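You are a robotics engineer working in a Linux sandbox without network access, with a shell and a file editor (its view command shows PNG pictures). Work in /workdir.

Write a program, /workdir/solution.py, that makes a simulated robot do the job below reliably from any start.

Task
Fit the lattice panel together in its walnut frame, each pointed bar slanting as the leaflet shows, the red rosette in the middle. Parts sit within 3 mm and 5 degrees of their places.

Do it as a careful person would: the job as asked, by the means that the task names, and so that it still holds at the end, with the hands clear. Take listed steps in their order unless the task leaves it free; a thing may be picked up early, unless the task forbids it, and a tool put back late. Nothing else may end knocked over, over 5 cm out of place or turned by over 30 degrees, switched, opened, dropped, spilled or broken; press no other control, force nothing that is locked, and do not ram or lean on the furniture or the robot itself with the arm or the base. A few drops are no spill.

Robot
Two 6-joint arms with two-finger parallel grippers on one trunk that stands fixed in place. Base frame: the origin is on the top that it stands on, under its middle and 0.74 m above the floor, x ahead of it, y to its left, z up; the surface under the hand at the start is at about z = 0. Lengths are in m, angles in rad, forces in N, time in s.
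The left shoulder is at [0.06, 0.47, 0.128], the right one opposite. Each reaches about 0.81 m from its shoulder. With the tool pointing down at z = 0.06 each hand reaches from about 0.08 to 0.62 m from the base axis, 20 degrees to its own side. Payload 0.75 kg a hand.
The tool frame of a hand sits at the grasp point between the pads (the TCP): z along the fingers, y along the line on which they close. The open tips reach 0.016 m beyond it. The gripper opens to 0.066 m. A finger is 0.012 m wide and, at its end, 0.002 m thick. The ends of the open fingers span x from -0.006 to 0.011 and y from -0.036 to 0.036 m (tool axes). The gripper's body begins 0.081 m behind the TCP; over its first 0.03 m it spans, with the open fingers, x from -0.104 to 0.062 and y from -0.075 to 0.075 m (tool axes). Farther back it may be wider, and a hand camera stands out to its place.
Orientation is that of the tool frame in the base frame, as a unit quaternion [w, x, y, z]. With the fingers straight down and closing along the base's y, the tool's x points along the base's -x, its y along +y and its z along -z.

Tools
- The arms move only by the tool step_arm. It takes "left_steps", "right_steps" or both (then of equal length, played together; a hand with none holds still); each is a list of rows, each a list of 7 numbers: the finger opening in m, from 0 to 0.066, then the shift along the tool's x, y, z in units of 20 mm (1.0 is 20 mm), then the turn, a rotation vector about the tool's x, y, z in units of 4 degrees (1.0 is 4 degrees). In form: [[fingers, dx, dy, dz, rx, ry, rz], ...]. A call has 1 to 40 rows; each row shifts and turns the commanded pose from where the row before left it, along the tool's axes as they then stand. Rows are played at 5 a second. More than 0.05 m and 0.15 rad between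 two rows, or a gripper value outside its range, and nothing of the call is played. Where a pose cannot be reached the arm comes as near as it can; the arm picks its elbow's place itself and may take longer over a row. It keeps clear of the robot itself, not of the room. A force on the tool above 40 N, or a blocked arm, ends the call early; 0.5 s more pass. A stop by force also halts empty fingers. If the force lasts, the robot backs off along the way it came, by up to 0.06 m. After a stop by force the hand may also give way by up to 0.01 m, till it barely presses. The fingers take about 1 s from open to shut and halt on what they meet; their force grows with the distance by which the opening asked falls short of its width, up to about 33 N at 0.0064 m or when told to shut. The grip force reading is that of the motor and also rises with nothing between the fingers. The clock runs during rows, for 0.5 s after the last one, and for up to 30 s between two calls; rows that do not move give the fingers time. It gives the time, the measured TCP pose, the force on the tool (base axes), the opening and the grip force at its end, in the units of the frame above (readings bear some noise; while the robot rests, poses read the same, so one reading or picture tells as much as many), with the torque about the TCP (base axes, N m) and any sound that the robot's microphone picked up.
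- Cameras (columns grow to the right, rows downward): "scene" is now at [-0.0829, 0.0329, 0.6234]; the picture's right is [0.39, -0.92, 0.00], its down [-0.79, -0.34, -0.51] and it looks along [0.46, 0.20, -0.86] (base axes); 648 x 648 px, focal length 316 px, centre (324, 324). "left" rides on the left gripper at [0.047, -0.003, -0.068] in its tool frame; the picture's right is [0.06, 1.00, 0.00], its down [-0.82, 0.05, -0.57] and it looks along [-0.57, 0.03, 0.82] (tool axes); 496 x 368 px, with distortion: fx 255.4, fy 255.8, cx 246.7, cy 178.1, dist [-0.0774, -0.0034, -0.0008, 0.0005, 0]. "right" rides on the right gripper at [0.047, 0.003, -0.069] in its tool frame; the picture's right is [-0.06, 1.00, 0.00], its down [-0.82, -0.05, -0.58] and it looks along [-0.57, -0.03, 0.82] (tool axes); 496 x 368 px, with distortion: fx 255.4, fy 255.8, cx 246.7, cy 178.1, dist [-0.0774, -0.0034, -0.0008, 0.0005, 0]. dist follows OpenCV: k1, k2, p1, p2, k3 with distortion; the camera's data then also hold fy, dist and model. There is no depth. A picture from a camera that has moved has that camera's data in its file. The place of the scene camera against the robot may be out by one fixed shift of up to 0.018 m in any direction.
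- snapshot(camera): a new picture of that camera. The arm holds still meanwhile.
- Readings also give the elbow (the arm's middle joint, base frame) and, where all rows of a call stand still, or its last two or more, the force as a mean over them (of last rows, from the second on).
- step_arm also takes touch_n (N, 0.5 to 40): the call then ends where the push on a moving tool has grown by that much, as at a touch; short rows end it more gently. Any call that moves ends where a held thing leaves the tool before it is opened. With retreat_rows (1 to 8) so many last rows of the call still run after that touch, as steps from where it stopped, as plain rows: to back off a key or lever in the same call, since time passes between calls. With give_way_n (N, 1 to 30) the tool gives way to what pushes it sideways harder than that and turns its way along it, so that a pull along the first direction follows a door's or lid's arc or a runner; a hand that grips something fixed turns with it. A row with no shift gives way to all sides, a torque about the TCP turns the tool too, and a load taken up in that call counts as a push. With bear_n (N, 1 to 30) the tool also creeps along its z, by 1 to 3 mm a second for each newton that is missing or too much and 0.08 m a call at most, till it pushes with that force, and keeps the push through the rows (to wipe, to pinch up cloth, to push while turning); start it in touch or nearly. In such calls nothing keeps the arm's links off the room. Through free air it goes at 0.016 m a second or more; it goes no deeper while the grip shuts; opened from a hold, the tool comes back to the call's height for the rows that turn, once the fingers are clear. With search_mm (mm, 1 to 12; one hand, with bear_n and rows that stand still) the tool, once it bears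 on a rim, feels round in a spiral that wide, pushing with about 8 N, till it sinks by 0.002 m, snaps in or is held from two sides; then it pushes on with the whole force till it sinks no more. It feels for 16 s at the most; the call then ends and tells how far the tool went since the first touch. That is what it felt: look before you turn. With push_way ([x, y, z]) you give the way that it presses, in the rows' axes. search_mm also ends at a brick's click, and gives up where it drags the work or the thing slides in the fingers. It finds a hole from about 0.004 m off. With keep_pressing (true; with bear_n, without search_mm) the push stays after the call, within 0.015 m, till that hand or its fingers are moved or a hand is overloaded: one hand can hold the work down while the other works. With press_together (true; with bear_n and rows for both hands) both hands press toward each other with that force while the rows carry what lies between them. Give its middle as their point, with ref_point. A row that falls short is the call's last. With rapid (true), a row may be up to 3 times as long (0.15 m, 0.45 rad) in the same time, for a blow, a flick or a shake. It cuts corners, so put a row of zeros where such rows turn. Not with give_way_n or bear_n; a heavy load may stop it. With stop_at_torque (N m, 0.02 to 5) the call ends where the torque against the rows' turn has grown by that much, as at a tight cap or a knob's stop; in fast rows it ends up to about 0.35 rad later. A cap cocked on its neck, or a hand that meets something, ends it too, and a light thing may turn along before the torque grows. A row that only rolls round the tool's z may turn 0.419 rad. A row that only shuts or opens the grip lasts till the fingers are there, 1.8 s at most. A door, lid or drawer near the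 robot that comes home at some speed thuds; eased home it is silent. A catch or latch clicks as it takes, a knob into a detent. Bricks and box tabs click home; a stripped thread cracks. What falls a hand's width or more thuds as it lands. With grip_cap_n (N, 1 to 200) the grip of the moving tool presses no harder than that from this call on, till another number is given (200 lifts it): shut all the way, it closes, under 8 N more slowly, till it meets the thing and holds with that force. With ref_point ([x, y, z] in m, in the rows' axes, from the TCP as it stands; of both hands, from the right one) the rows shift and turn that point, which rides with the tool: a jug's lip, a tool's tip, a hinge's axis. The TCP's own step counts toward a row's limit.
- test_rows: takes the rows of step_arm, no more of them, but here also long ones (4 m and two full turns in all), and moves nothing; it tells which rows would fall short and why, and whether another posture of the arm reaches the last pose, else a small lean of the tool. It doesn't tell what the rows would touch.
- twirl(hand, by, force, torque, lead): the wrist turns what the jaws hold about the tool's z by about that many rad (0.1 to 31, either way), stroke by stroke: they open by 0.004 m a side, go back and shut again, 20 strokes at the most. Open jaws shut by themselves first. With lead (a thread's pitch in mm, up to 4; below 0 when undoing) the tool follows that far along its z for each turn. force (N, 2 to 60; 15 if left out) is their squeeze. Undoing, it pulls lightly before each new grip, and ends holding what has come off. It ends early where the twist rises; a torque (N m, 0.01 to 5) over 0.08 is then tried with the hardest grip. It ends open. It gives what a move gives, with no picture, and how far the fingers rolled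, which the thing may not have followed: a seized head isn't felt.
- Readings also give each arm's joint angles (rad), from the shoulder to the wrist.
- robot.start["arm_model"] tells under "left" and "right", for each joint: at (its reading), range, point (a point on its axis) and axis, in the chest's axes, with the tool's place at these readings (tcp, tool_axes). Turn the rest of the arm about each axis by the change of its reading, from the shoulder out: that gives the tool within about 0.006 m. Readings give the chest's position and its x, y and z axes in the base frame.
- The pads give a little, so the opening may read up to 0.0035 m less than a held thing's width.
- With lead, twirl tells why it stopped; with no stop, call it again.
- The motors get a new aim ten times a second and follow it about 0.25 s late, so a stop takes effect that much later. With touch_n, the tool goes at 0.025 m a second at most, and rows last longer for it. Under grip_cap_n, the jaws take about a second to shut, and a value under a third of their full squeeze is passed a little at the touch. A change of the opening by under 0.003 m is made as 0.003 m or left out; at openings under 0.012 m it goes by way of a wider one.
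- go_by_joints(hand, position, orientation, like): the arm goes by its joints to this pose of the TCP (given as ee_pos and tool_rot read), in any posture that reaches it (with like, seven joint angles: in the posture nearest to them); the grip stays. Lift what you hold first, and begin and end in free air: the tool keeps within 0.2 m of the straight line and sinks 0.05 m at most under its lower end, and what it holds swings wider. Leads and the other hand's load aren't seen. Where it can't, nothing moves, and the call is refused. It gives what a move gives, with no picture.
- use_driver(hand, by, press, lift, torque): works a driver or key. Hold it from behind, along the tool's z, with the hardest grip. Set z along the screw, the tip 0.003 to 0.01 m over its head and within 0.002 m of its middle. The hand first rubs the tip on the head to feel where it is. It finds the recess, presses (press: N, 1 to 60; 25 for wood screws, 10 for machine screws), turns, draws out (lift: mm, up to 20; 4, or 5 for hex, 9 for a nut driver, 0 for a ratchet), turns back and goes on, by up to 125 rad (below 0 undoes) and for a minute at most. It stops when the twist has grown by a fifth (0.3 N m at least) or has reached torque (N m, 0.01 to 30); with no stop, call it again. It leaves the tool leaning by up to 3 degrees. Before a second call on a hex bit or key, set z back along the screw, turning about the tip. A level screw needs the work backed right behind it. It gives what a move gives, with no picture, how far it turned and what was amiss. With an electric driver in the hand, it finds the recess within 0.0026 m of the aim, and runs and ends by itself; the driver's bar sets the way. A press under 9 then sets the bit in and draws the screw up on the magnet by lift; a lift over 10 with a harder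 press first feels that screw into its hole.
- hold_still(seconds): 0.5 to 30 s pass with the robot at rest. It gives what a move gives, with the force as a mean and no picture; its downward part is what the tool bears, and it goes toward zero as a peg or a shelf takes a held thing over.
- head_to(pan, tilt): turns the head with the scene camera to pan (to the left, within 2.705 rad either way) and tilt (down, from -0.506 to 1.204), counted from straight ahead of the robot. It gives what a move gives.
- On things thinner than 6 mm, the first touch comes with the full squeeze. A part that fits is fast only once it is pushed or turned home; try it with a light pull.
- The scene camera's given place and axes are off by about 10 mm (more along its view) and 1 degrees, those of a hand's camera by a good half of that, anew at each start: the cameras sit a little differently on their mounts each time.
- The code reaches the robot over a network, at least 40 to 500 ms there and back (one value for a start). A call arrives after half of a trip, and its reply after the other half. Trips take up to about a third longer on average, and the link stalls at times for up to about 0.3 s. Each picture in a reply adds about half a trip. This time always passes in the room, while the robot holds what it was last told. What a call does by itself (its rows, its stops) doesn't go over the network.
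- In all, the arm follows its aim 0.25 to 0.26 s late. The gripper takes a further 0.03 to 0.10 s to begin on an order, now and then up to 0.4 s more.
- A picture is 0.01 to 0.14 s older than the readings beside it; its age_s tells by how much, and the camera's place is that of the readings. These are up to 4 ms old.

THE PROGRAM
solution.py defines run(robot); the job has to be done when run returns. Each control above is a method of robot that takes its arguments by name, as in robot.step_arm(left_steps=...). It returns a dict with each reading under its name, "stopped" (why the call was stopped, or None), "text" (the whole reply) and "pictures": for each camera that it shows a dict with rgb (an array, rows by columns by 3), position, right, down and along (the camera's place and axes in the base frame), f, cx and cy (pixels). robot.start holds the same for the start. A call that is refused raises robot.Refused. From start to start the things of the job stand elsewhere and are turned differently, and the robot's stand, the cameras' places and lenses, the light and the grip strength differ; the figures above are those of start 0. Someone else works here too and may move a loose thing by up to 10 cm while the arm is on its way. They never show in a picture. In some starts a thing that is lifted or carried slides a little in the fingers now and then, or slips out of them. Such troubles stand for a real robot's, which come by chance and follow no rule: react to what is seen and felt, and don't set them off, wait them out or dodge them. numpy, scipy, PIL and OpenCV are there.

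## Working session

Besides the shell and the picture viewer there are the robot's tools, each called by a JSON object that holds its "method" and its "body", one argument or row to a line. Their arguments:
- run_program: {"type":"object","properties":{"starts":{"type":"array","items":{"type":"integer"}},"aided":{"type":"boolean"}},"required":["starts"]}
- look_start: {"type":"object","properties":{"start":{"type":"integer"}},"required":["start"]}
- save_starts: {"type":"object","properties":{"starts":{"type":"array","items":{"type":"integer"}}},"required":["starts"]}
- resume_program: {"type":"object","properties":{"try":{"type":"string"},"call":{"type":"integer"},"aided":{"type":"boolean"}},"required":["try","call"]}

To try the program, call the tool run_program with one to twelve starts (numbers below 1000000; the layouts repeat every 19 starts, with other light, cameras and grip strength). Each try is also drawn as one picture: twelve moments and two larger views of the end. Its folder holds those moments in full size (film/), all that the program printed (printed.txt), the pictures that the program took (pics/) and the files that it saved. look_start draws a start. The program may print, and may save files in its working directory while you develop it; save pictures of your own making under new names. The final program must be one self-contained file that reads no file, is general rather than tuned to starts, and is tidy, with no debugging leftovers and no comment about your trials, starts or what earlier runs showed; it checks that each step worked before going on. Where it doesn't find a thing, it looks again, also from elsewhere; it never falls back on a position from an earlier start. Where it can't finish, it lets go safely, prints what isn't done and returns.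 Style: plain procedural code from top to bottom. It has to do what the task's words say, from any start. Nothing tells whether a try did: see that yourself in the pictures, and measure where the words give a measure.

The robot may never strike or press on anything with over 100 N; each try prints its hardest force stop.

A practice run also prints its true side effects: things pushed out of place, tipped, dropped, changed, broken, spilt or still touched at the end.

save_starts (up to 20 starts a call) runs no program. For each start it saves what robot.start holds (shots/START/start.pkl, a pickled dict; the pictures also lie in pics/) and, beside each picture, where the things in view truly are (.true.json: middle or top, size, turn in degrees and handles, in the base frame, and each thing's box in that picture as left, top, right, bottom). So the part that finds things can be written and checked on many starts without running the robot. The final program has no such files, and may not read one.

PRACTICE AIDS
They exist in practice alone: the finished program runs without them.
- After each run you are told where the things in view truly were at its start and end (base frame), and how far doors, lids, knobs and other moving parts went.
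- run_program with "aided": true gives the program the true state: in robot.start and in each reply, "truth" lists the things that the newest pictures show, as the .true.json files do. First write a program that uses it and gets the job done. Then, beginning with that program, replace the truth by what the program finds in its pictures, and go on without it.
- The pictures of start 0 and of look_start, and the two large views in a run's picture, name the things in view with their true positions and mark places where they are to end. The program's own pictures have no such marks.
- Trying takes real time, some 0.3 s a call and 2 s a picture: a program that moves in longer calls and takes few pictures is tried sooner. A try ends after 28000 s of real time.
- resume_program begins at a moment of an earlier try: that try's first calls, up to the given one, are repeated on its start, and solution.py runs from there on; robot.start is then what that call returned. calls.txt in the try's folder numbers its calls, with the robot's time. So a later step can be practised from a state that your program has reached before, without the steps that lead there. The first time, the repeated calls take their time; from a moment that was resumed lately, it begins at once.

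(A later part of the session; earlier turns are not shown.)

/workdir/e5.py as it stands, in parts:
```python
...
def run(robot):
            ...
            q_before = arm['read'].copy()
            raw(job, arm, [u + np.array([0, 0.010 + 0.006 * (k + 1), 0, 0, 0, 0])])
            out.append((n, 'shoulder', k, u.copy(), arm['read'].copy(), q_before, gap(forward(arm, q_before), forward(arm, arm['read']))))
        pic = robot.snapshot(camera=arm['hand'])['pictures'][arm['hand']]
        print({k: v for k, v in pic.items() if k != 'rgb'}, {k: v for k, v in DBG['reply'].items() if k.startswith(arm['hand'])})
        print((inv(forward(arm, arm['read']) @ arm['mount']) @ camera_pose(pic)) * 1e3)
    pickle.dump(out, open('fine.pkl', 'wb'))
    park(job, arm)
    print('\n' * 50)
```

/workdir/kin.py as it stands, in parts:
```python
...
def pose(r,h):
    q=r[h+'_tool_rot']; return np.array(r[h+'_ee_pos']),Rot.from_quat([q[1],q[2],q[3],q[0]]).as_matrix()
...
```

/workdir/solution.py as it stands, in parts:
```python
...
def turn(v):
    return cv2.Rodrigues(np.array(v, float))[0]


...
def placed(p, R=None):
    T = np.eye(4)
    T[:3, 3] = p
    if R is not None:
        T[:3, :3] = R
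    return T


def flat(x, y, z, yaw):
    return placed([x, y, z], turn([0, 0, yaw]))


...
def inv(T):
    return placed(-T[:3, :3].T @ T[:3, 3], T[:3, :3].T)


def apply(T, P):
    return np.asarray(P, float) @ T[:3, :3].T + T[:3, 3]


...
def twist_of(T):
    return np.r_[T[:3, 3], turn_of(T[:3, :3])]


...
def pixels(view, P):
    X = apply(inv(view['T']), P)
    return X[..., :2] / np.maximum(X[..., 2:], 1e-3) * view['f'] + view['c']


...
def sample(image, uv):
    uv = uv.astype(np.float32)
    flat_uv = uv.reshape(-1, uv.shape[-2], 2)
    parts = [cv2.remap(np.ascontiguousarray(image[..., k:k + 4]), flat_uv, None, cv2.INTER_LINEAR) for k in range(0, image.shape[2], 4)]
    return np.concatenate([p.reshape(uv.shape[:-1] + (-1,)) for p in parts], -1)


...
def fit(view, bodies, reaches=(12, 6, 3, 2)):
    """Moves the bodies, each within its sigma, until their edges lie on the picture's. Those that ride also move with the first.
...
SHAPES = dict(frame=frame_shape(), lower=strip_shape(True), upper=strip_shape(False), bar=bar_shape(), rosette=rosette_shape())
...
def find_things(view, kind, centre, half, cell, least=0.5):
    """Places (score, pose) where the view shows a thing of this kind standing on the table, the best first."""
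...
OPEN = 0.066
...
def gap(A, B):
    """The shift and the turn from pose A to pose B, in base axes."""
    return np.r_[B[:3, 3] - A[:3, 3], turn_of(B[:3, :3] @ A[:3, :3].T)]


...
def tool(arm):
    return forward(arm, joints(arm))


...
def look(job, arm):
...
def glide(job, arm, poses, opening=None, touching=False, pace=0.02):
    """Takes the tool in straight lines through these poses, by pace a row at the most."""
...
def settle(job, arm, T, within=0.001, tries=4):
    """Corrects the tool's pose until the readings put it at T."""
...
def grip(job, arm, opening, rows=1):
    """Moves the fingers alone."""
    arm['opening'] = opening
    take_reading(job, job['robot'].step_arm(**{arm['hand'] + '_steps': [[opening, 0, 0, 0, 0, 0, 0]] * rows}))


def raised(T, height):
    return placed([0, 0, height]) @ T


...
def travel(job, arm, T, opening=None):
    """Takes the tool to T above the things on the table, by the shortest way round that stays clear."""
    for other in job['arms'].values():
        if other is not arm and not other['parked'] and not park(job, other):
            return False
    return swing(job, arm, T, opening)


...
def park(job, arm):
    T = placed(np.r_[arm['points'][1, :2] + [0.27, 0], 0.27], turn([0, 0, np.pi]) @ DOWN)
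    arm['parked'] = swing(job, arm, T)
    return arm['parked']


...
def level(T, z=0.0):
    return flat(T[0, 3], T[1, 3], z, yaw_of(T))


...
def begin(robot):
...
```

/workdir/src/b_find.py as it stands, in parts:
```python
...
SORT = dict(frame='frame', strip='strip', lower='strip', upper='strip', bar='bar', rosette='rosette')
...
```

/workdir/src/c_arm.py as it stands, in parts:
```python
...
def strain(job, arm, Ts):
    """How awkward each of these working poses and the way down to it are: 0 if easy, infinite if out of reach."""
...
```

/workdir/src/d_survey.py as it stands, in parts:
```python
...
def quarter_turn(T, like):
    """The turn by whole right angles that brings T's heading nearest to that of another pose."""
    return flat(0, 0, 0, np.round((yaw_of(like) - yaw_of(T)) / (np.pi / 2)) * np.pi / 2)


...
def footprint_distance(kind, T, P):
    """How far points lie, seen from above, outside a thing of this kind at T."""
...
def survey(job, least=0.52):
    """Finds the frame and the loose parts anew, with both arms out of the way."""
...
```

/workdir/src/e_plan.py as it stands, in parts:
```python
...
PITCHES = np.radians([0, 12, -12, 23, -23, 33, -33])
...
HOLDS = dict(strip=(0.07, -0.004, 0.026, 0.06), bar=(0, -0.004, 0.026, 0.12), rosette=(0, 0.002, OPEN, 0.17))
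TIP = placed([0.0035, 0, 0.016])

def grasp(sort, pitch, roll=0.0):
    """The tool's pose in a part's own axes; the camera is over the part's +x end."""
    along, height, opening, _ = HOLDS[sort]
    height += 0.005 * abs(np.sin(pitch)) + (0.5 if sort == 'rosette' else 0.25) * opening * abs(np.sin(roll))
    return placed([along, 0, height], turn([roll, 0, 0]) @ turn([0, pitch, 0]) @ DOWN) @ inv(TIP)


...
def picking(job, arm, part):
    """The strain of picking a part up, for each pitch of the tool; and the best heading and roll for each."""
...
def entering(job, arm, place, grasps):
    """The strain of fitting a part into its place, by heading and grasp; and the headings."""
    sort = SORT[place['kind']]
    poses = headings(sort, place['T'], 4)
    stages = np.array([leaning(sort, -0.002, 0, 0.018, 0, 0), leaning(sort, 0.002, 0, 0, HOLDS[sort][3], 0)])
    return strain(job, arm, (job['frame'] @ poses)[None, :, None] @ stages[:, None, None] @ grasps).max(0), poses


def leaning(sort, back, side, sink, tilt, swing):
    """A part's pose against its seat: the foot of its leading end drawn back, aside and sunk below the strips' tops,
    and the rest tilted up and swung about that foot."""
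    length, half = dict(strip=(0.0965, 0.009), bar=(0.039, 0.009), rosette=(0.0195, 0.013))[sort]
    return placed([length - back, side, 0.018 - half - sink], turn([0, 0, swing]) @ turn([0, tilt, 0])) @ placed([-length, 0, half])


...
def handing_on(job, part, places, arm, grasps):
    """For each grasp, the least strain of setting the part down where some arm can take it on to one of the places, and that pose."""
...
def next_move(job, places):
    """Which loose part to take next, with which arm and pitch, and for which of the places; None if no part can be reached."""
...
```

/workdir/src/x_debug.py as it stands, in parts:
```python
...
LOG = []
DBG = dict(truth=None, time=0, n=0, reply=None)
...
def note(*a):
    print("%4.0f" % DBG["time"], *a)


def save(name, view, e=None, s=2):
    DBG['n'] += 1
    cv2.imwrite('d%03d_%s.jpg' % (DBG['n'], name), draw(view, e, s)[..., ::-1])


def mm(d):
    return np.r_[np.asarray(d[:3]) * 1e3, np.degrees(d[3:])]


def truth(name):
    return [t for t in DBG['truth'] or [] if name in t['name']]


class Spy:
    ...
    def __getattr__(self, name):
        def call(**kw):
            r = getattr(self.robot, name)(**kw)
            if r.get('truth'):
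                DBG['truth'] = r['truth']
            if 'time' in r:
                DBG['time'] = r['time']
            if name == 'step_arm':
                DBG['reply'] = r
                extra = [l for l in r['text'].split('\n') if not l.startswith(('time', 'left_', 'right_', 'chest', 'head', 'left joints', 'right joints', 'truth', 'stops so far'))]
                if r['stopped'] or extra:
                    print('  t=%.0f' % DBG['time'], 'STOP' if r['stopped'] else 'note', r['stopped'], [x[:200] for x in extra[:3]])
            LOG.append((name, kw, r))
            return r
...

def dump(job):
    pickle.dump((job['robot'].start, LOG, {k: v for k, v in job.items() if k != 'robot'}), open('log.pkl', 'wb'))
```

```bash
cd /workdir; cat > src/f_place.py <<'EOF'


# ---------------------------------------------------------------- picking up and setting down

IN_HAND = np.array([0.002, 0.0007, 0.0015, 0.015, 0.04, 0.012])
WIDTHS = dict(strip=(0.004, 0.0105), bar=(0.004, 0.0105), rosette=(0.047, 0.058))


def backed(T, distance):
    return T @ placed([0, 0, -distance])


def notch_side(view, T):
    """Above 0 if the strip's notches are on top, below 0 if they are underneath."""
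    near = np.sign(apply(inv(T), view['T'][:3, 3])[1])
    xs = np.array([-0.032, 0.032])[:, None] + np.r_[-0.002, 0, 0.002, -0.014, -0.012, 0.012, 0.014]
    seen = [sample(view['rgb'], pixels(view, apply(T, np.stack(np.broadcast_arrays(xs, near * y, z), -1))))[..., 0]
            for y, z in ((-0.002, 0.009), (0.004, -0.005))]
    top, foot = (np.log((s[:, 3:].mean(1) + 8) / (s[:, :3].mean(1) + 8)).mean() for s in seen)
    note('notch %.2f %.2f' % (top, foot), [t['tilt'] for t in truth('maple') if np.linalg.norm(t['centre'][:2] - T[:2, 3]) < 0.015])  #D
    return top - foot


def locate(job, arm, part, half):
    """Looks at a loose part from close by and corrects its pose. False if it isn't there."""
    view = look(job, arm)
    sort, T = SORT[part['kind']], part['T']
    found = [P for _, P in find_things(view, sort, T[:2, 3], half, 0.0015, 0.4) if footprint_distance('frame', job['frame'], P[:3, 3]) > 0]
    for P in sorted(found, key=lambda P: np.linalg.norm(P[:2, 3] - T[:2, 3]))[:2]:
        body = dict(shape=SHAPES['upper' if part['kind'] == 'strip' else part['kind']], T=P,
                    sigma=np.array([0.004, 0.004, 0.0003, 0, 0, 0 if sort == 'rosette' else 0.06]))
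        e = fit(view, [body], (8, 4, 2, 2))
        note('locate', part['kind'], mm(gap(T, body['T'])), 'support %.2f met %.0f' % (body['support'], body['met']))  #D
        save('locate', view, e)  #D
        if body['support'] > 0.6 and body['met'] > 15:
            part['T'] = body['T']
            side = notch_side(view, part['T']) if part['kind'] == 'strip' else 0
            if abs(side) > 0.12:
                part['kind'] = 'lower' if side > 0 else 'upper'
            return True
    save('notfound', view)  #D
    return False


def hold_on(job, move):
    """The tool's pose for gripping the move's part where it now lies; None if it is out of reach."""
    cost, ways = picking(job, move['arm'], move['part'])
    T, roll = ways[move['pitch']]
    return T @ grasp(SORT[move['part']['kind']], PITCHES[move['pitch']], roll) if np.isfinite(cost[move['pitch']]) else None


def see_held(arm, view, others=()):
    """Fits the held part to the view, also where it has slid or swung in the fingers. The fitted body, or None if it is gone."""
    best = None
    for slide, swing_by in ((0, 0), (0, 0.15), (0, -0.15), (0.008, 0), (0, 0.4), (0, -0.4), (0, 0.8), (0, -0.8)):
        T = tool(arm) @ placed([0, 0, 0.008 + slide], turn([0, swing_by, 0])) @ placed([0, 0, -0.008]) @ arm['held']
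        body = dict(shape=SHAPES[arm['kind']], T=T, sigma=IN_HAND * [1, 1, 1, 1, 1, arm['kind'] != 'rosette'])
        fit(view, [body, *others], (6, 3, 2) if best is None else (16, 8, 4, 2))
        if best is None and body['support'] < 0.8:
            body['T'] = T
            fit(view, [body, *others], (24, 12, 6, 3, 2))
        if best is None or body['support'] > best['support']:
            best = body
        if best['support'] > 0.75:
            break
    return best if best['support'] > 0.45 else None


def take_note(arm, T):
    arm['held'] = inv(tool(arm)) @ T
    arm['load'] = apply(arm['held'], SHAPES[arm['kind']]['points'][::25])


def holding(arm):
    low, high = WIDTHS[SORT[arm['kind']]]
    return low < arm['width'] < high


def let_go(job, arm, opening):
    grip(job, arm, opening, 2)
    arm['load'] = NOTHING
    return glide(job, arm, [raised(tool(arm), 0.05)], touching=True)


def fetch(job, move):
    """Finds the move's part, grips and lifts it. False if the hand is empty afterwards."""
    arm, part, kind = move['arm'], move['part'], move['place']['kind']
    sort = SORT[kind]
    part['misses'] = part.get('misses', 0) + 1
    over = backed(hold_on(job, move), 0.06)
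    if part['kind'] == 'strip':
        sides = np.array([over @ placed([0, y, 0]) for y in (0.05, -0.05, 0.03, -0.03, 0)])
        over = sides[(strain(job, arm, sides) + [0, 0, 2, 2, 9]).argmin()]
    if not travel(job, arm, over, OPEN):
        return False
    if not locate(job, arm, part, 0.04):
        job['parts'] = [p for p in job['parts'] if p is not part]
        return False
    if part['kind'] != kind:
        part['misses'] -= part['kind'] != 'strip'
        return False
    for _ in range(3):
        T = hold_on(job, move)
        if T is None:
            return False
        over = backed(T, 0.03)
        far = np.linalg.norm(gap(tool(arm), over)[3:]) > 0.3
        if not (travel if far else glide)(job, arm, over if far else [over], HOLDS[sort][2]) or not locate(job, arm, part, 0.012):
            return False
        T = hold_on(job, move)
        if T is not None and np.linalg.norm(gap(tool(arm), backed(T, 0.03)) * [1, 1, 1, 0.1, 0.1, 0.1]) < 0.005:
            break
    else:
        return False
    if not glide(job, arm, [backed(T, 0.02), T], pace=0.007) or not settle(job, arm, T, 0.002, 2):
        glide(job, arm, [backed(T, 0.04)], touching=True)
        return False
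    note('at grasp', mm(gap(tool(arm), T)), DBG['reply'][arm['hand'] + '_wrist_force'])  #D
    grip(job, arm, 0.0)
    arm.update(kind=kind, held=inv(grasp(sort, PITCHES[move['pitch']])))
    note('width %.1f' % (arm['width'] * 1e3))  #D
    if not holding(arm):
        let_go(job, arm, HOLDS[sort][2])
        return False
    job['parts'] = [p for p in job['parts'] if p is not part]
    glide(job, arm, [raised(tool(arm), 0.03)], pace=0.008)
    view = look(job, arm)
    body = see_held(arm, view) if holding(arm) else None
    save('held', view)  #D
    if body is None:
        note('not held', arm['width'])  #D
        glide(job, arm, [T], touching=True, pace=0.008)
        let_go(job, arm, HOLDS[sort][2])
        job['parts'].append(part)
        return False
    note('held', mm(twist_of(inv(tool(arm) @ arm['held']) @ body['T'])), 'support %.2f met %.0f width %.1f' % (body['support'], body['met'], arm['width'] * 1e3))  #D
    take_note(arm, body['T'])
    return True


def set_down(job, arm, spot):
    """Stands the held part on the table at this pose."""
    if not travel(job, arm, raised(spot @ inv(arm['held']), 0.03)) or not holding(arm):
        return False
    body = see_held(arm, look(job, arm))
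    if body is not None:
        take_note(arm, body['T'])
    T = spot @ inv(arm['held'])
    glide(job, arm, [raised(T, 0.005)], pace=0.008)
    glide(job, arm, [raised(T, -0.0015)], touching=True, pace=0.002)
    job['parts'].append(dict(kind=arm['kind'], T=level(tool(arm) @ arm['held'], spot[2, 3])))
    let_go(job, arm, HOLDS[SORT[arm['kind']]][2])
    return True


# ---------------------------------------------------------------- fitting

SEATED = np.array([0.0004, 0.0004, 0.0002, 0.01, 0.002, 0.004])


def panel(job, T, sigma=(0.004, 0.004, 0.003, 0.015, 0.015, 0.02)):
    """The frame at T and the parts in it, as bodies to be fitted."""
    return [dict(shape=SHAPES['frame'], T=T, sigma=np.array(sigma))] + [
        dict(shape=SHAPES[p['kind']], T=T @ p['T'], sigma=SEATED, rides=True, place=p) for p in job['places'] if p['done']]


def fixed(bodies):
    return [dict(shape=b['shape'], T=b['T']) for b in bodies]


def see_panel(job, view, near, others):
    """Fits the frame and the parts in it to the view, from a pose or from anywhere near it. The bodies, or None."""
    for wide in (False, True):
        if wide:
            found = find_things(view, 'frame', near[:2, 3], 0.11, 0.003, 0.2)
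            if not found:
                break
            near = found[0][1] @ quarter_turn(found[0][1], near)
        bodies = panel(job, near)
        fit(view, bodies + fixed(others), (20, 12, 6, 3) if wide else (12, 6, 3))
        e = fit(view, bodies + others, (3, 2))
        if not wide or DBG.get('all'):  #D
            save('watch', view, e)  #D
        if bodies[0]['support'] > 0.65 and bodies[0]['met'] > 40:
            job['frame'] = level(bodies[0]['T'])
            return bodies
        note('no panel %.2f %.0f' % (bodies[0]['support'], bodies[0]['met']))  #D
    return None


def feet(sort, X):
    """How far the leading and the trailing foot of a part lie from where they belong, given its pose against its seat."""
    points = np.array([[1, 0, -1], [-1, 0, -1]]) * [FEET[sort][0], 0, FEET[sort][1]]
    return apply(X, points) - points


def watch(job, arm, seat):
    """Looks at the held part and the panel. Gives the frame's pose as this hand sees it and how far the part's feet are off, or None."""
    if not holding(arm):
        return None
    view = look(job, arm)
    body = see_held(arm, view, fixed(panel(job, job['seen'])))
    if body is None:
        save('lost', view)  #D
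        return None
    body['sigma'] = body['sigma'] / 3
    bodies = see_panel(job, view, job['seen'], [body])
    if bodies is None:
        return None
    slid = twist_of(inv(tool(arm) @ arm['held']) @ body['T'])  #D
    moved = twist_of(inv(job['seen']) @ bodies[0]['T'])  #D
    take_note(arm, body['T'])
    job['seen'] = bodies[0]['T']
    off = feet(SORT[arm['kind']], inv(job['seen'] @ seat) @ body['T'])
    note('   feet', off[0] * 1e3, off[1] * 1e3, 'slid', mm(slid), 'frame', mm(moved), 'sup %.2f %.2f' % (body['support'], bodies[0]['support']), 'F', DBG['reply'][arm['hand'] + '_wrist_force'], 'n', DBG['n'], true_feet(job, arm, seat))  #D
    return off


def pose_for(job, arm, seat, *lean):
    return job['seen'] @ seat @ leaning(SORT[arm['kind']], *lean) @ inv(arm['held'])


def sweep(n, cycles):
    """Shares of a way, each with a swing to and fro that dies down at the end."""
    t = np.arange(1, n + 1) / n
    return zip(t, np.sin(2 * np.pi * cycles * t) * np.minimum(1, 3 * (1 - t)))


def enter(job, arm, seat):
    """One go at putting the held part in: its leading foot first, pushed home, then the rest. True if both feet are in."""
    sort = SORT[arm['kind']]
    tilt, length = HOLDS[sort][3], 2 * FEET[sort][0]
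    note('  hover')  #D
    for _ in range(3):
        if not glide(job, arm, [pose_for(job, arm, seat, 0.002, 0, -0.005, tilt, 0)], pace=0.008):
            return False
        off = watch(job, arm, seat)
        if off is None:
            return False
        if np.abs(off[0] - [-0.002, 0, 0.023]).max() < 0.0015:
            break
    note('  lead')  #D
    path = [pose_for(job, arm, seat, 0.002, 0, 0.002, tilt, 0)]
    if sort == 'strip':
        path += [pose_for(job, arm, seat, 0.002, 0.0017 * w, 0.003 + 0.004 * t, tilt + 0.03 * t, 0) for t, w in sweep(24, 2)]
    else:
        path += [pose_for(job, arm, seat, 0.002, 0, 0.006, tilt, 0)]
    off = watch(job, arm, seat) if glide(job, arm, path, touching=True, pace=0.002) else None
    if off is None or off[0, 2] > (0.0142 if sort == 'strip' else 0.015):
        return False
    note('  home')  #D
    sink = 0.018 - off[0, 2]
    poised = np.arcsin((sink + 0.004) / length)
    path = [pose_for(job, arm, seat, sink * poised - 0.0016, 0, sink, poised, 0)]
    off = watch(job, arm, seat) if glide(job, arm, path, touching=True, pace=0.001) else None
    if off is None:
        return False
    note('  trail')  #D
    back, side, sink = -off[0, 0], off[0, 1], 0.018 - off[0, 2]
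    path = [pose_for(job, arm, seat, back - 0.001 * t, side, sink + 0.002 * t, poised * (1 - t), 0.0017 * w / length) for t, w in sweep(24, 2)]
    off = watch(job, arm, seat) if glide(job, arm, path, touching=True, pace=0.002) else None
    return off is not None and off[:, 2].max() < 0.014


def insert(job, arm, place):
    """Fits the held part into its place and lets go of it. False if the part isn't in."""
    sort = SORT[arm['kind']]
    cost, seats = entering(job, arm, place, inv(arm['held'])[None])
    seat = seats[cost.argmin()]
    job['seen'] = job['frame']
    above = (0.002, 0, -0.022, HOLDS[sort][3], 0)
    if not travel(job, arm, pose_for(job, arm, seat, *above)):
        return False
    for _ in range(6):
        if watch(job, arm, seat) is None:
            return False
        if enter(job, arm, seat):
            break
        note('  RETRY')  #D
        glide(job, arm, [raised(tool(arm), 0.025)], touching=True, pace=0.005)
    else:
        return False
    note('  down')  #D
    off = feet(sort, inv(job['seen'] @ seat) @ tool(arm) @ arm['held'])
    glide(job, arm, [pose_for(job, arm, seat, -off[:, 0].mean(), off[:, 1].mean(), 0.013 if sort == 'rosette' else 0.0165, 0, 0)], touching=True, pace=0.002)
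    off = watch(job, arm, seat)
    let_go(job, arm, OPEN if sort == 'rosette' else 0.02)
    place['done'] = True
    view = look(job, arm)
    bodies = see_panel(job, view, job['seen'], [])
    note('  after', bodies and ['%.2f' % b['support'] for b in bodies])  #D
    return True


def run(robot):
    robot = Spy(robot)  #D
    job = begin(robot)
    try:  #D
        for kind in ('lower', 'upper', 'rosette', 'bar'):
            for _ in range(25):
                places = [p for p in job['places'] if p['kind'] == kind and not p['done']]
                if not places:
                    break
                move = next_move(job, places)
                if move is None:
                    survey(job)
                    continue
                arm = move['arm']
                if not fetch(job, move):
                    continue
                if move['direct'] and insert(job, arm, move['place']):
                    continue
                if not holding(arm):
                    note('LOST')  #D
                    return
                spot = handing_on(job, dict(kind=kind), [move['place']], arm, inv(arm['held'])[None])[1][0]
                set_down(job, arm, spot)
                if move['direct']:
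                    job['fails'] = job.get('fails', 0) + 1
                    if job['fails'] > 2:
                        return
    finally:  #D
        note('done', [int(p['done']) for p in job['places']])  #D
        for arm in job['arms'].values():
            park(job, arm)
        dump(job)  #D
EOF
python3 - <<'EOF'
s=open('/workdir/src/e_plan.py').read()
s=s.replace("""    length, half = dict(strip=(0.0965, 0.009), bar=(0.039, 0.009), rosette=(0.0195, 0.013))[sort]
""","""    length, half = FEET[sort]
""")
s=s.replace("TIP = placed(","""# per sort: how far its feet lie from its middle, along it and below it
FEET = dict(strip=(0.0965, 0.009), bar=(0.039, 0.009), rosette=(0.0195, 0.013))
TIP = placed(""")
open('/workdir/src/e_plan.py','w').write(s)
s=open('/workdir/src/x_debug.py').read()
s=s.replace("""def dump(job):""","""def true_feet(job, arm, seat):
    fr = truth('lattice frame')
    ps = truth(dict(strip='maple', bar='oak bar', rosette='rosette')[SORT[arm['kind']]])
    if not fr or not ps:
        return ''
    F = flat(*fr[0]['centre'][:2], 0, np.radians(fr[0]['yaw']))
    F = F @ quarter_turn(F, job['frame'])
    c = (tool(arm) @ arm['held'])[:3, 3]
    p = min(ps, key=lambda t: np.linalg.norm(t['centre'] - c))
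    return 'true %s tilt %s' % (apply(inv(F @ seat), p['centre']) * 1e3, p['tilt'])


def dump(job):""")
s=s.replace("    pickle.dump((job['robot'].start, LOG,","    print('\\n' * 60)\n    pickle.dump((job['robot'].start, LOG,")
s=s.replace("""'right joints', 'truth', 'stops so far'))]""","""'right joints', 'truth', 'stops so far'))]""")
open('/workdir/src/x_debug.py','w').write(s)
EOF
cat > build.py <<'EOF'
import sys, re
final = len(sys.argv) > 1
names = 'a_vision b_find c_arm d_survey e_plan f_place'.split() + ([] if final else ['x_debug'])
s = ''.join(open('src/%s.py' % f).read() for f in names)
if final:
    s = ''.join(l for l in s.splitlines(True) if not l.rstrip().endswith('#D'))
open('solution.py', 'w').write(s)
compile(s, 'solution.py', 'exec')
EOF
python3 build.py; wc solution.py
```

```text
 1392  8675 65544 solution.py
```

{"method": "run_program", "body": {
  "starts": [0,5],
  "aided": true
}}

```text
start 0: the program ran to its end; ended at 1085 s after 778 calls; force stops 0; side effects: none; picture: runs/013_start0/film.png
truly, at the start (base frame, m): walnut lattice frame middle [0.337, 0.203, 0.011], turned 101.0 degrees; notched maple strip middle [0.216, 0.636, 0.009], turned -163.0 degrees; notched maple strip middle [0.366, 0.378, 0.009], turned 13.0 degrees; notched maple strip middle [0.545, 0.456, 0.009], turned 14.0 degrees; notched maple strip middle [0.314, 0.429, 0.009], turned 2.0 degrees; pointed oak bar middle [0.141, -0.193, 0.009], turned 133.0 degrees; pointed oak bar middle [0.151, 0.085, 0.009], turned -89.0 degrees; pointed oak bar middle [0.199, -0.065, 0.009], turned 5.0 degrees; pointed oak bar middle [0.328, -0.265, 0.009], turned 171.0 degrees; pointed oak bar middle [0.143, 0.194, 0.009], turned -141.0 degrees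; pointed oak bar middle [0.331, 0.003, 0.009], turned 83.0 degrees; pointed oak bar middle [0.441, -0.239, 0.009], turned -169.0 degrees; pointed oak bar middle [0.452, -0.001, 0.009], turned -28.0 degrees; red rosette middle [0.223, 0.516, 0.013], turned -49.0 degrees; checkered strip middle [0.306, -0.43, 0.009], turned 90.0 degrees; checkered strip middle [0.3, -0.488, 0.009], turned -90.0 degrees
truly, at the end (base frame, m): walnut lattice frame middle [0.288, 0.27, 0.011], turned 103.0 degrees; notched maple strip middle [0.319, 0.278, 0.015], turned 103.0 degrees; notched maple strip middle [0.28, 0.301, 0.015], turned -167.0 degrees; notched maple strip middle [0.257, 0.263, 0.015], turned -77.0 degrees; notched maple strip middle [0.295, 0.239, 0.015], turned -167.0 degrees; pointed oak bar middle [0.302, 0.209, 0.015], turned -122.0 degrees; pointed oak bar middle [0.226, 0.255, 0.015], turned -31.0 degrees; pointed oak bar middle [0.365, 0.222, 0.015], turned -122.0 degrees; pointed oak bar middle [0.211, 0.317, 0.015], turned 58.0 degrees; pointed oak bar middle [0.336, 0.347, 0.015], turned -31.0 degrees; pointed oak bar middle [0.241, 0.193, 0.015], turned -31.0 degrees; pointed oak bar middle [0.35, 0.285, 0.015], turned -32.0 degrees; pointed oak bar middle [0.273, 0.332, 0.015], turned -122.0 degrees; red rosette middle [0.288, 0.27, 0.019], turned -60.0 degrees; checkered strip middle [0.3, -0.488, 0.009], turned -90.0 degrees; checkered strip middle [0.306, -0.43, 0.009], turned 90.0 degrees
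 7
1000   home
1002    feet [ 0.3  0.6 11.9] [ 1.   0.8 22. ] slid [-0.1 -0.  -0.2 -0.1  0.4 -0. ] frame [-0.4 -0.3 -0.1  0.  -0.   0. ] sup 0.72 0.76 F [0.4, -1.0, 1.5] n 295 true [ 2.  -0.6 16.7] tilt 8
1002   trail
1008    feet [ 1.4  1.2 12.6] [ 1.5  1.4 10.1] slid [ 0.2  0.1  1.2 -0.2 -2.   0.2] frame [-0.1  0.5  0.1 -0.1  0.1  0. ] sup 0.51 0.87 F [-1.7, 2.4, 1.2] n 296 true [1.5 0.2 9.7] tilt 1
1008   down
1014   after ['0.97', '0.94', '0.51', '0.90', '0.56', '0.45', '0.00', '0.96', '0.00', '0.80', '0.00', '0.90', '0.54']
1014 move bar [ 440. -243.] -> [64.  0.] right pitch 0 cost 0.5 direct inf
1024 locate bar [ 1.6  1.5  0.1  0.   0.  -1.3] support 0.98 met 59
1025 locate bar [-0.2 -0.1 -0.   0.   0.  -0. ] support 0.96 met 64
1027 at grasp [ 0.8 -0.6  0.6 -0.2  0.  -0. ] [0.7, 0.3, 2.2]
1028 width 6.7
1029 held [-1.3  1.2 -2.4 -1.4  0.1  0.1] support 0.72 met 94 width 6.7
1043 move bar [206.3 -25.4] -> [64.  0.] left pitch 0 cost 0.5 direct 0.5
1054 locate bar [-1.2  0.8 -0.2  0.   0.   0.2] support 0.99 met 81
1055 locate bar [-0.2  0.2  0.2  0.   0.  -0.1] support 0.99 met 88
1057 at grasp [-0.2 -1.1  0.6  0.3 -0.   0. ] [0.8, -1.0, 1.6]
1058 width 6.7
1059 held [ 0.3  0.   1.7  0.5  0.9 -0. ] support 0.77 met 77 width 6.7
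1063    feet [-7.8 -0.7 51.6] [-7.2 -0.2 61.5] slid [ 0.1 -0.   0.9 -0.4 -1.  -0.2] frame [ 0.6 -0.  -0.4 -0.  -0.1  0.1] sup 0.82 0.78 F [0.4, -1.9, 2.8] n 305 true [-6.6 -0.1 56.7] tilt 7
1063   hover
1065    feet [-1.1 -0.3 22.9] [-0.5 -0.7 32.1] slid [ 0.3  0.   0.1 -0.1  0.1 -0.1] frame [-0.5  0.4  0.  -0.1 -0.3 -0. ] sup 0.76 0.72 F [0.8, -0.8, 2.9] n 306 true [ 0.6 -0.3 27.7] tilt 7
1065   lead
1068    feet [-1.  -0.5 11.2] [-0.2 -0.1 21.9] slid [ 0.7 -0.   0.  -0.1  1.1 -0. ] frame [-0.  -0.2 -0.1 -0.1  0.1 -0.1] sup 0.68 0.67 F [0.3, -0.8, 3.1] n 307 true [-0.2 -0.9 16.7] tilt 7
1068   home
1069    feet [-0.1 -0.1 12.7] [ 0.4  0.3 20.8] slid [-0.7  0.   0.3  0.1 -1.6  0. ] frame [-0.2  0.2  0.2 -0.   0.  -0. ] sup 0.67 0.70 F [5.4, -4.4, -1.5] n 308 true [ 0.6 -0.3 16.7] tilt 7
1069   trail
1075    feet [ 1.1  0.3 11.9] [1.2 0.1 9.8] slid [-0.2  0.   0.7  0.1 -1.4  0.3] frame [-0.1  0.1 -0.  -0.  -0.   0. ] sup 0.49 0.81 F [-1.8, 3.0, -0.4] n 309 true [1.5 0.2 9.7] tilt 1
1075   down
1081   after ['0.86', '0.57', '0.06', '0.91', '0.48', '0.40', '0.99', '0.69', '0.20', '0.00', '0.92', '0.00', '0.00', '0.00']
1081 done [1, 1, 1, 1, 1, 1, 1, 1, 1, 1, 1, 1, 1]

start 5: the program ran to its end; ended at 564 s after 376 calls; force stops 0; side effects: none; picture: runs/013_start5/film.png
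truly, at the start (base frame, m): walnut lattice frame middle [0.207, 0.037, 0.011], turned 171.0 degrees; notched maple strip middle [0.291, 0.215, 0.009], turned 173.0 degrees; notched maple strip middle [0.348, 0.307, 0.009], turned 7.0 degrees; notched maple strip middle [0.3, 0.258, 0.009], turned 2.0 degrees; notched maple strip middle [0.384, 0.357, 0.009], turned 3.0 degrees; pointed oak bar middle [0.399, 0.131, 0.009], turned 60.0 degrees; pointed oak bar middle [0.368, -0.098, 0.009], turned -67.0 degrees; pointed oak bar middle [0.504, -0.263, 0.009], turned -47.0 degrees; pointed oak bar middle [0.315, -0.231, 0.009], turned 103.0 degrees; pointed oak bar middle [0.188, -0.17, 0.009], turned 75.0 degrees; pointed oak bar middle [0.451, 0.007, 0.009], turned 61.0 degrees; pointed oak bar middle [0.407, -0.193, 0.009], turned -156.0 degrees; pointed oak bar middle [0.211, -0.346, 0.009], turned -147.0 degrees; red rosette middle [0.301, 0.455, 0.013], turned -151.0 degrees; leaflet middle [0.608, 0.027, 0.133], turned -87.0 degrees; red caul middle [0.305, -0.415, 0.015], turned -90.0 degrees
truly, at the end (base frame, m): walnut lattice frame middle [0.209, 0.041, 0.011], turned 170.0 degrees; notched maple strip middle [0.241, 0.035, 0.015], turned 80.0 degrees; notched maple strip middle [0.215, 0.072, 0.015], turned 170.0 degrees; notched maple strip middle [0.178, 0.047, 0.015], turned -100.0 degrees; notched maple strip middle [0.204, 0.009, 0.015], turned 170.0 degrees; pointed oak bar middle [0.399, 0.131, 0.009], turned 60.0 degrees; pointed oak bar middle [0.368, -0.098, 0.009], turned -67.0 degrees; pointed oak bar middle [0.504, -0.263, 0.009], turned -47.0 degrees; pointed oak bar middle [0.315, -0.231, 0.009], turned 103.0 degrees; pointed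 oak bar middle [0.188, -0.17, 0.009], turned 75.0 degrees; pointed oak bar middle [0.451, 0.007, 0.009], turned 61.0 degrees; pointed oak bar middle [0.407, -0.193, 0.009], turned -156.0 degrees; pointed oak bar middle [0.211, -0.346, 0.009], turned -147.0 degrees; red rosette middle [0.119, 0.251, 0.013], turned -72.0 degrees; red caul middle [0.305, -0.415, 0.015], turned -90.0 degrees; checkered strip middle [0.305, -0.472, 0.009], turned -90.0 degrees
.3 -0. ] frame [ 0.4  0.   0.5  0.1  0.1 -0.2] sup 0.48 0.89 F [-0.5, -1.2, 2.8] n 123 true [-2.2  0.3 13.7] tilt 11
 510    feet [-1.   1.7 21.4] [-0.6  1.7 26.8] slid [-0.8  0.  -0.5  0.2 -1.7  0. ] frame [ 0.1 -0.3 -0.1  0.   0.  -0. ] sup 0.39 0.90 F [-1.4, 7.8, 0.1] n 124 true [-2.2  0.3 13.7] tilt 11
 512   RETRY
 514    feet [-3.2  0.2 44.9] [-2.   0.4 54.4] slid [ 1.3  0.   0.4 -0.4  4.4  0.1] frame [-0.3 -0.1 -0.5 -0.3 -0.2  0.2] sup 0.64 0.85 F [0.6, -0.1, -3.4] n 126 true [-2.2  0.3 13.7] tilt 11
 514   hover
 516    feet [-2.  -1.5 27.5] [-1.4 -1.7 33.8] slid [-0.2  0.1 -0.1 -0.5 -0.8  0.1] frame [-0.   0.7  0.3  0.  -0.   0. ] sup 0.51 0.92 F [0.8, 0.0, 0.9] n 127 true [-2.2  0.3 13.7] tilt 11
 518    feet [-2.1  1.7 24.7] [-2.1  1.7 25.9] slid [-1.5  0.2 -0.2 -0.5 -7.6 -0.2] frame [ 0.5 -0.3  0.2  0.2  0.2 -0.2] sup 0.40 0.93 F [-3.0, 5.6, 0.8] n 128 true [-2.2  0.3 13.7] tilt 11
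 520   RETRY
 522    feet [-2.1 -1.1 39.7] [-1.2 -0.7 47.9] slid [ 0.5 -0.3 -0.1  0.7  2.7 -0.1] frame [-0.9 -0.3 -0.4 -0.2 -0.1  0.2] sup 0.63 0.81 F [0.1, -0.6, -4.7] n 130 true [-2.2  0.3 13.7] tilt 11
 522   hover
 524   RETRY
 526    feet [-0.7  0.4 45.2] [-0.2  0.6 51.7] slid [-0.  -0.  -0.   0.1 -0.  -0. ] frame [ 0.2  0.3 -0.3  0.  -0.   0. ] sup 0.63 0.83 F [0.7, -0.8, -4.1] n 132 true [-2.2  0.3 13.7] tilt 11
 526   hover
 528    feet [-3.6  1.9 19.8] [-2.8  1.6 27.5] slid [-0.   0.  -0.2  0.   1.8  0. ] frame [ 0.4 -0.2  0.5  0.3  0.2 -0.2] sup 0.38 0.87 F [-0.2, -0.4, 2.5] n 133 true [-2.2  0.3 13.7] tilt 11
 530   RETRY
 532    feet [-1.3  1.7 44.1] [-0.9  2.  49.4] slid [ 0.1  0.   0.3 -0.6 -1.2 -0. ] frame [-0.1  0.2 -0.3 -0.3 -0.1  0.2] sup 0.60 0.87 F [0.5, -0.5, -5.4] n 135 true [-2.2  0.3 13.7] tilt 11
 532   hover
 534   RETRY
 536    feet [-2.4 -0.2 44.3] [-2.  -0.  50.3] slid [-0.1 -0.1 -0.1  0.5 -0.4 -0.1] frame [-0.2 -0.2  0.1 -0.   0.   0. ] sup 0.64 0.86 F [-0.5, -0.4, -3.9] n 137 true [-2.2  0.3 13.7] tilt 11
 536   hover
 538    feet [-1.1 -0.  22. ] [-0.1 -0.2 31. ] slid [ 0.9 -0.1  0.3  1.2  3.3 -0. ] frame [ 0.4  0.   0.2  0.2  0.1 -0.2] sup 0.47 0.86 F [-1.6, 0.0, 1.9] n 138 true [-2.2  0.3 13.7] tilt 11
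 538   lead
 541    feet [-0.6  0.1 11.8] [-0.3 -0.  17. ] slid [-0.3  0.  -0.1 -0.3 -2.1  0.1] frame [ 0.4 -0.1  0.1  0.1  0.1 -0.2] sup 0.50 0.92 F [0.5, 0.0, 1.9] n 139 true [ 1.7 -1.1 15.7] tilt 6
 541   home
 546   RETRY
 559 done [1, 1, 1, 1, 0, 0, 0, 0, 0, 0, 0, 0, 0]
```

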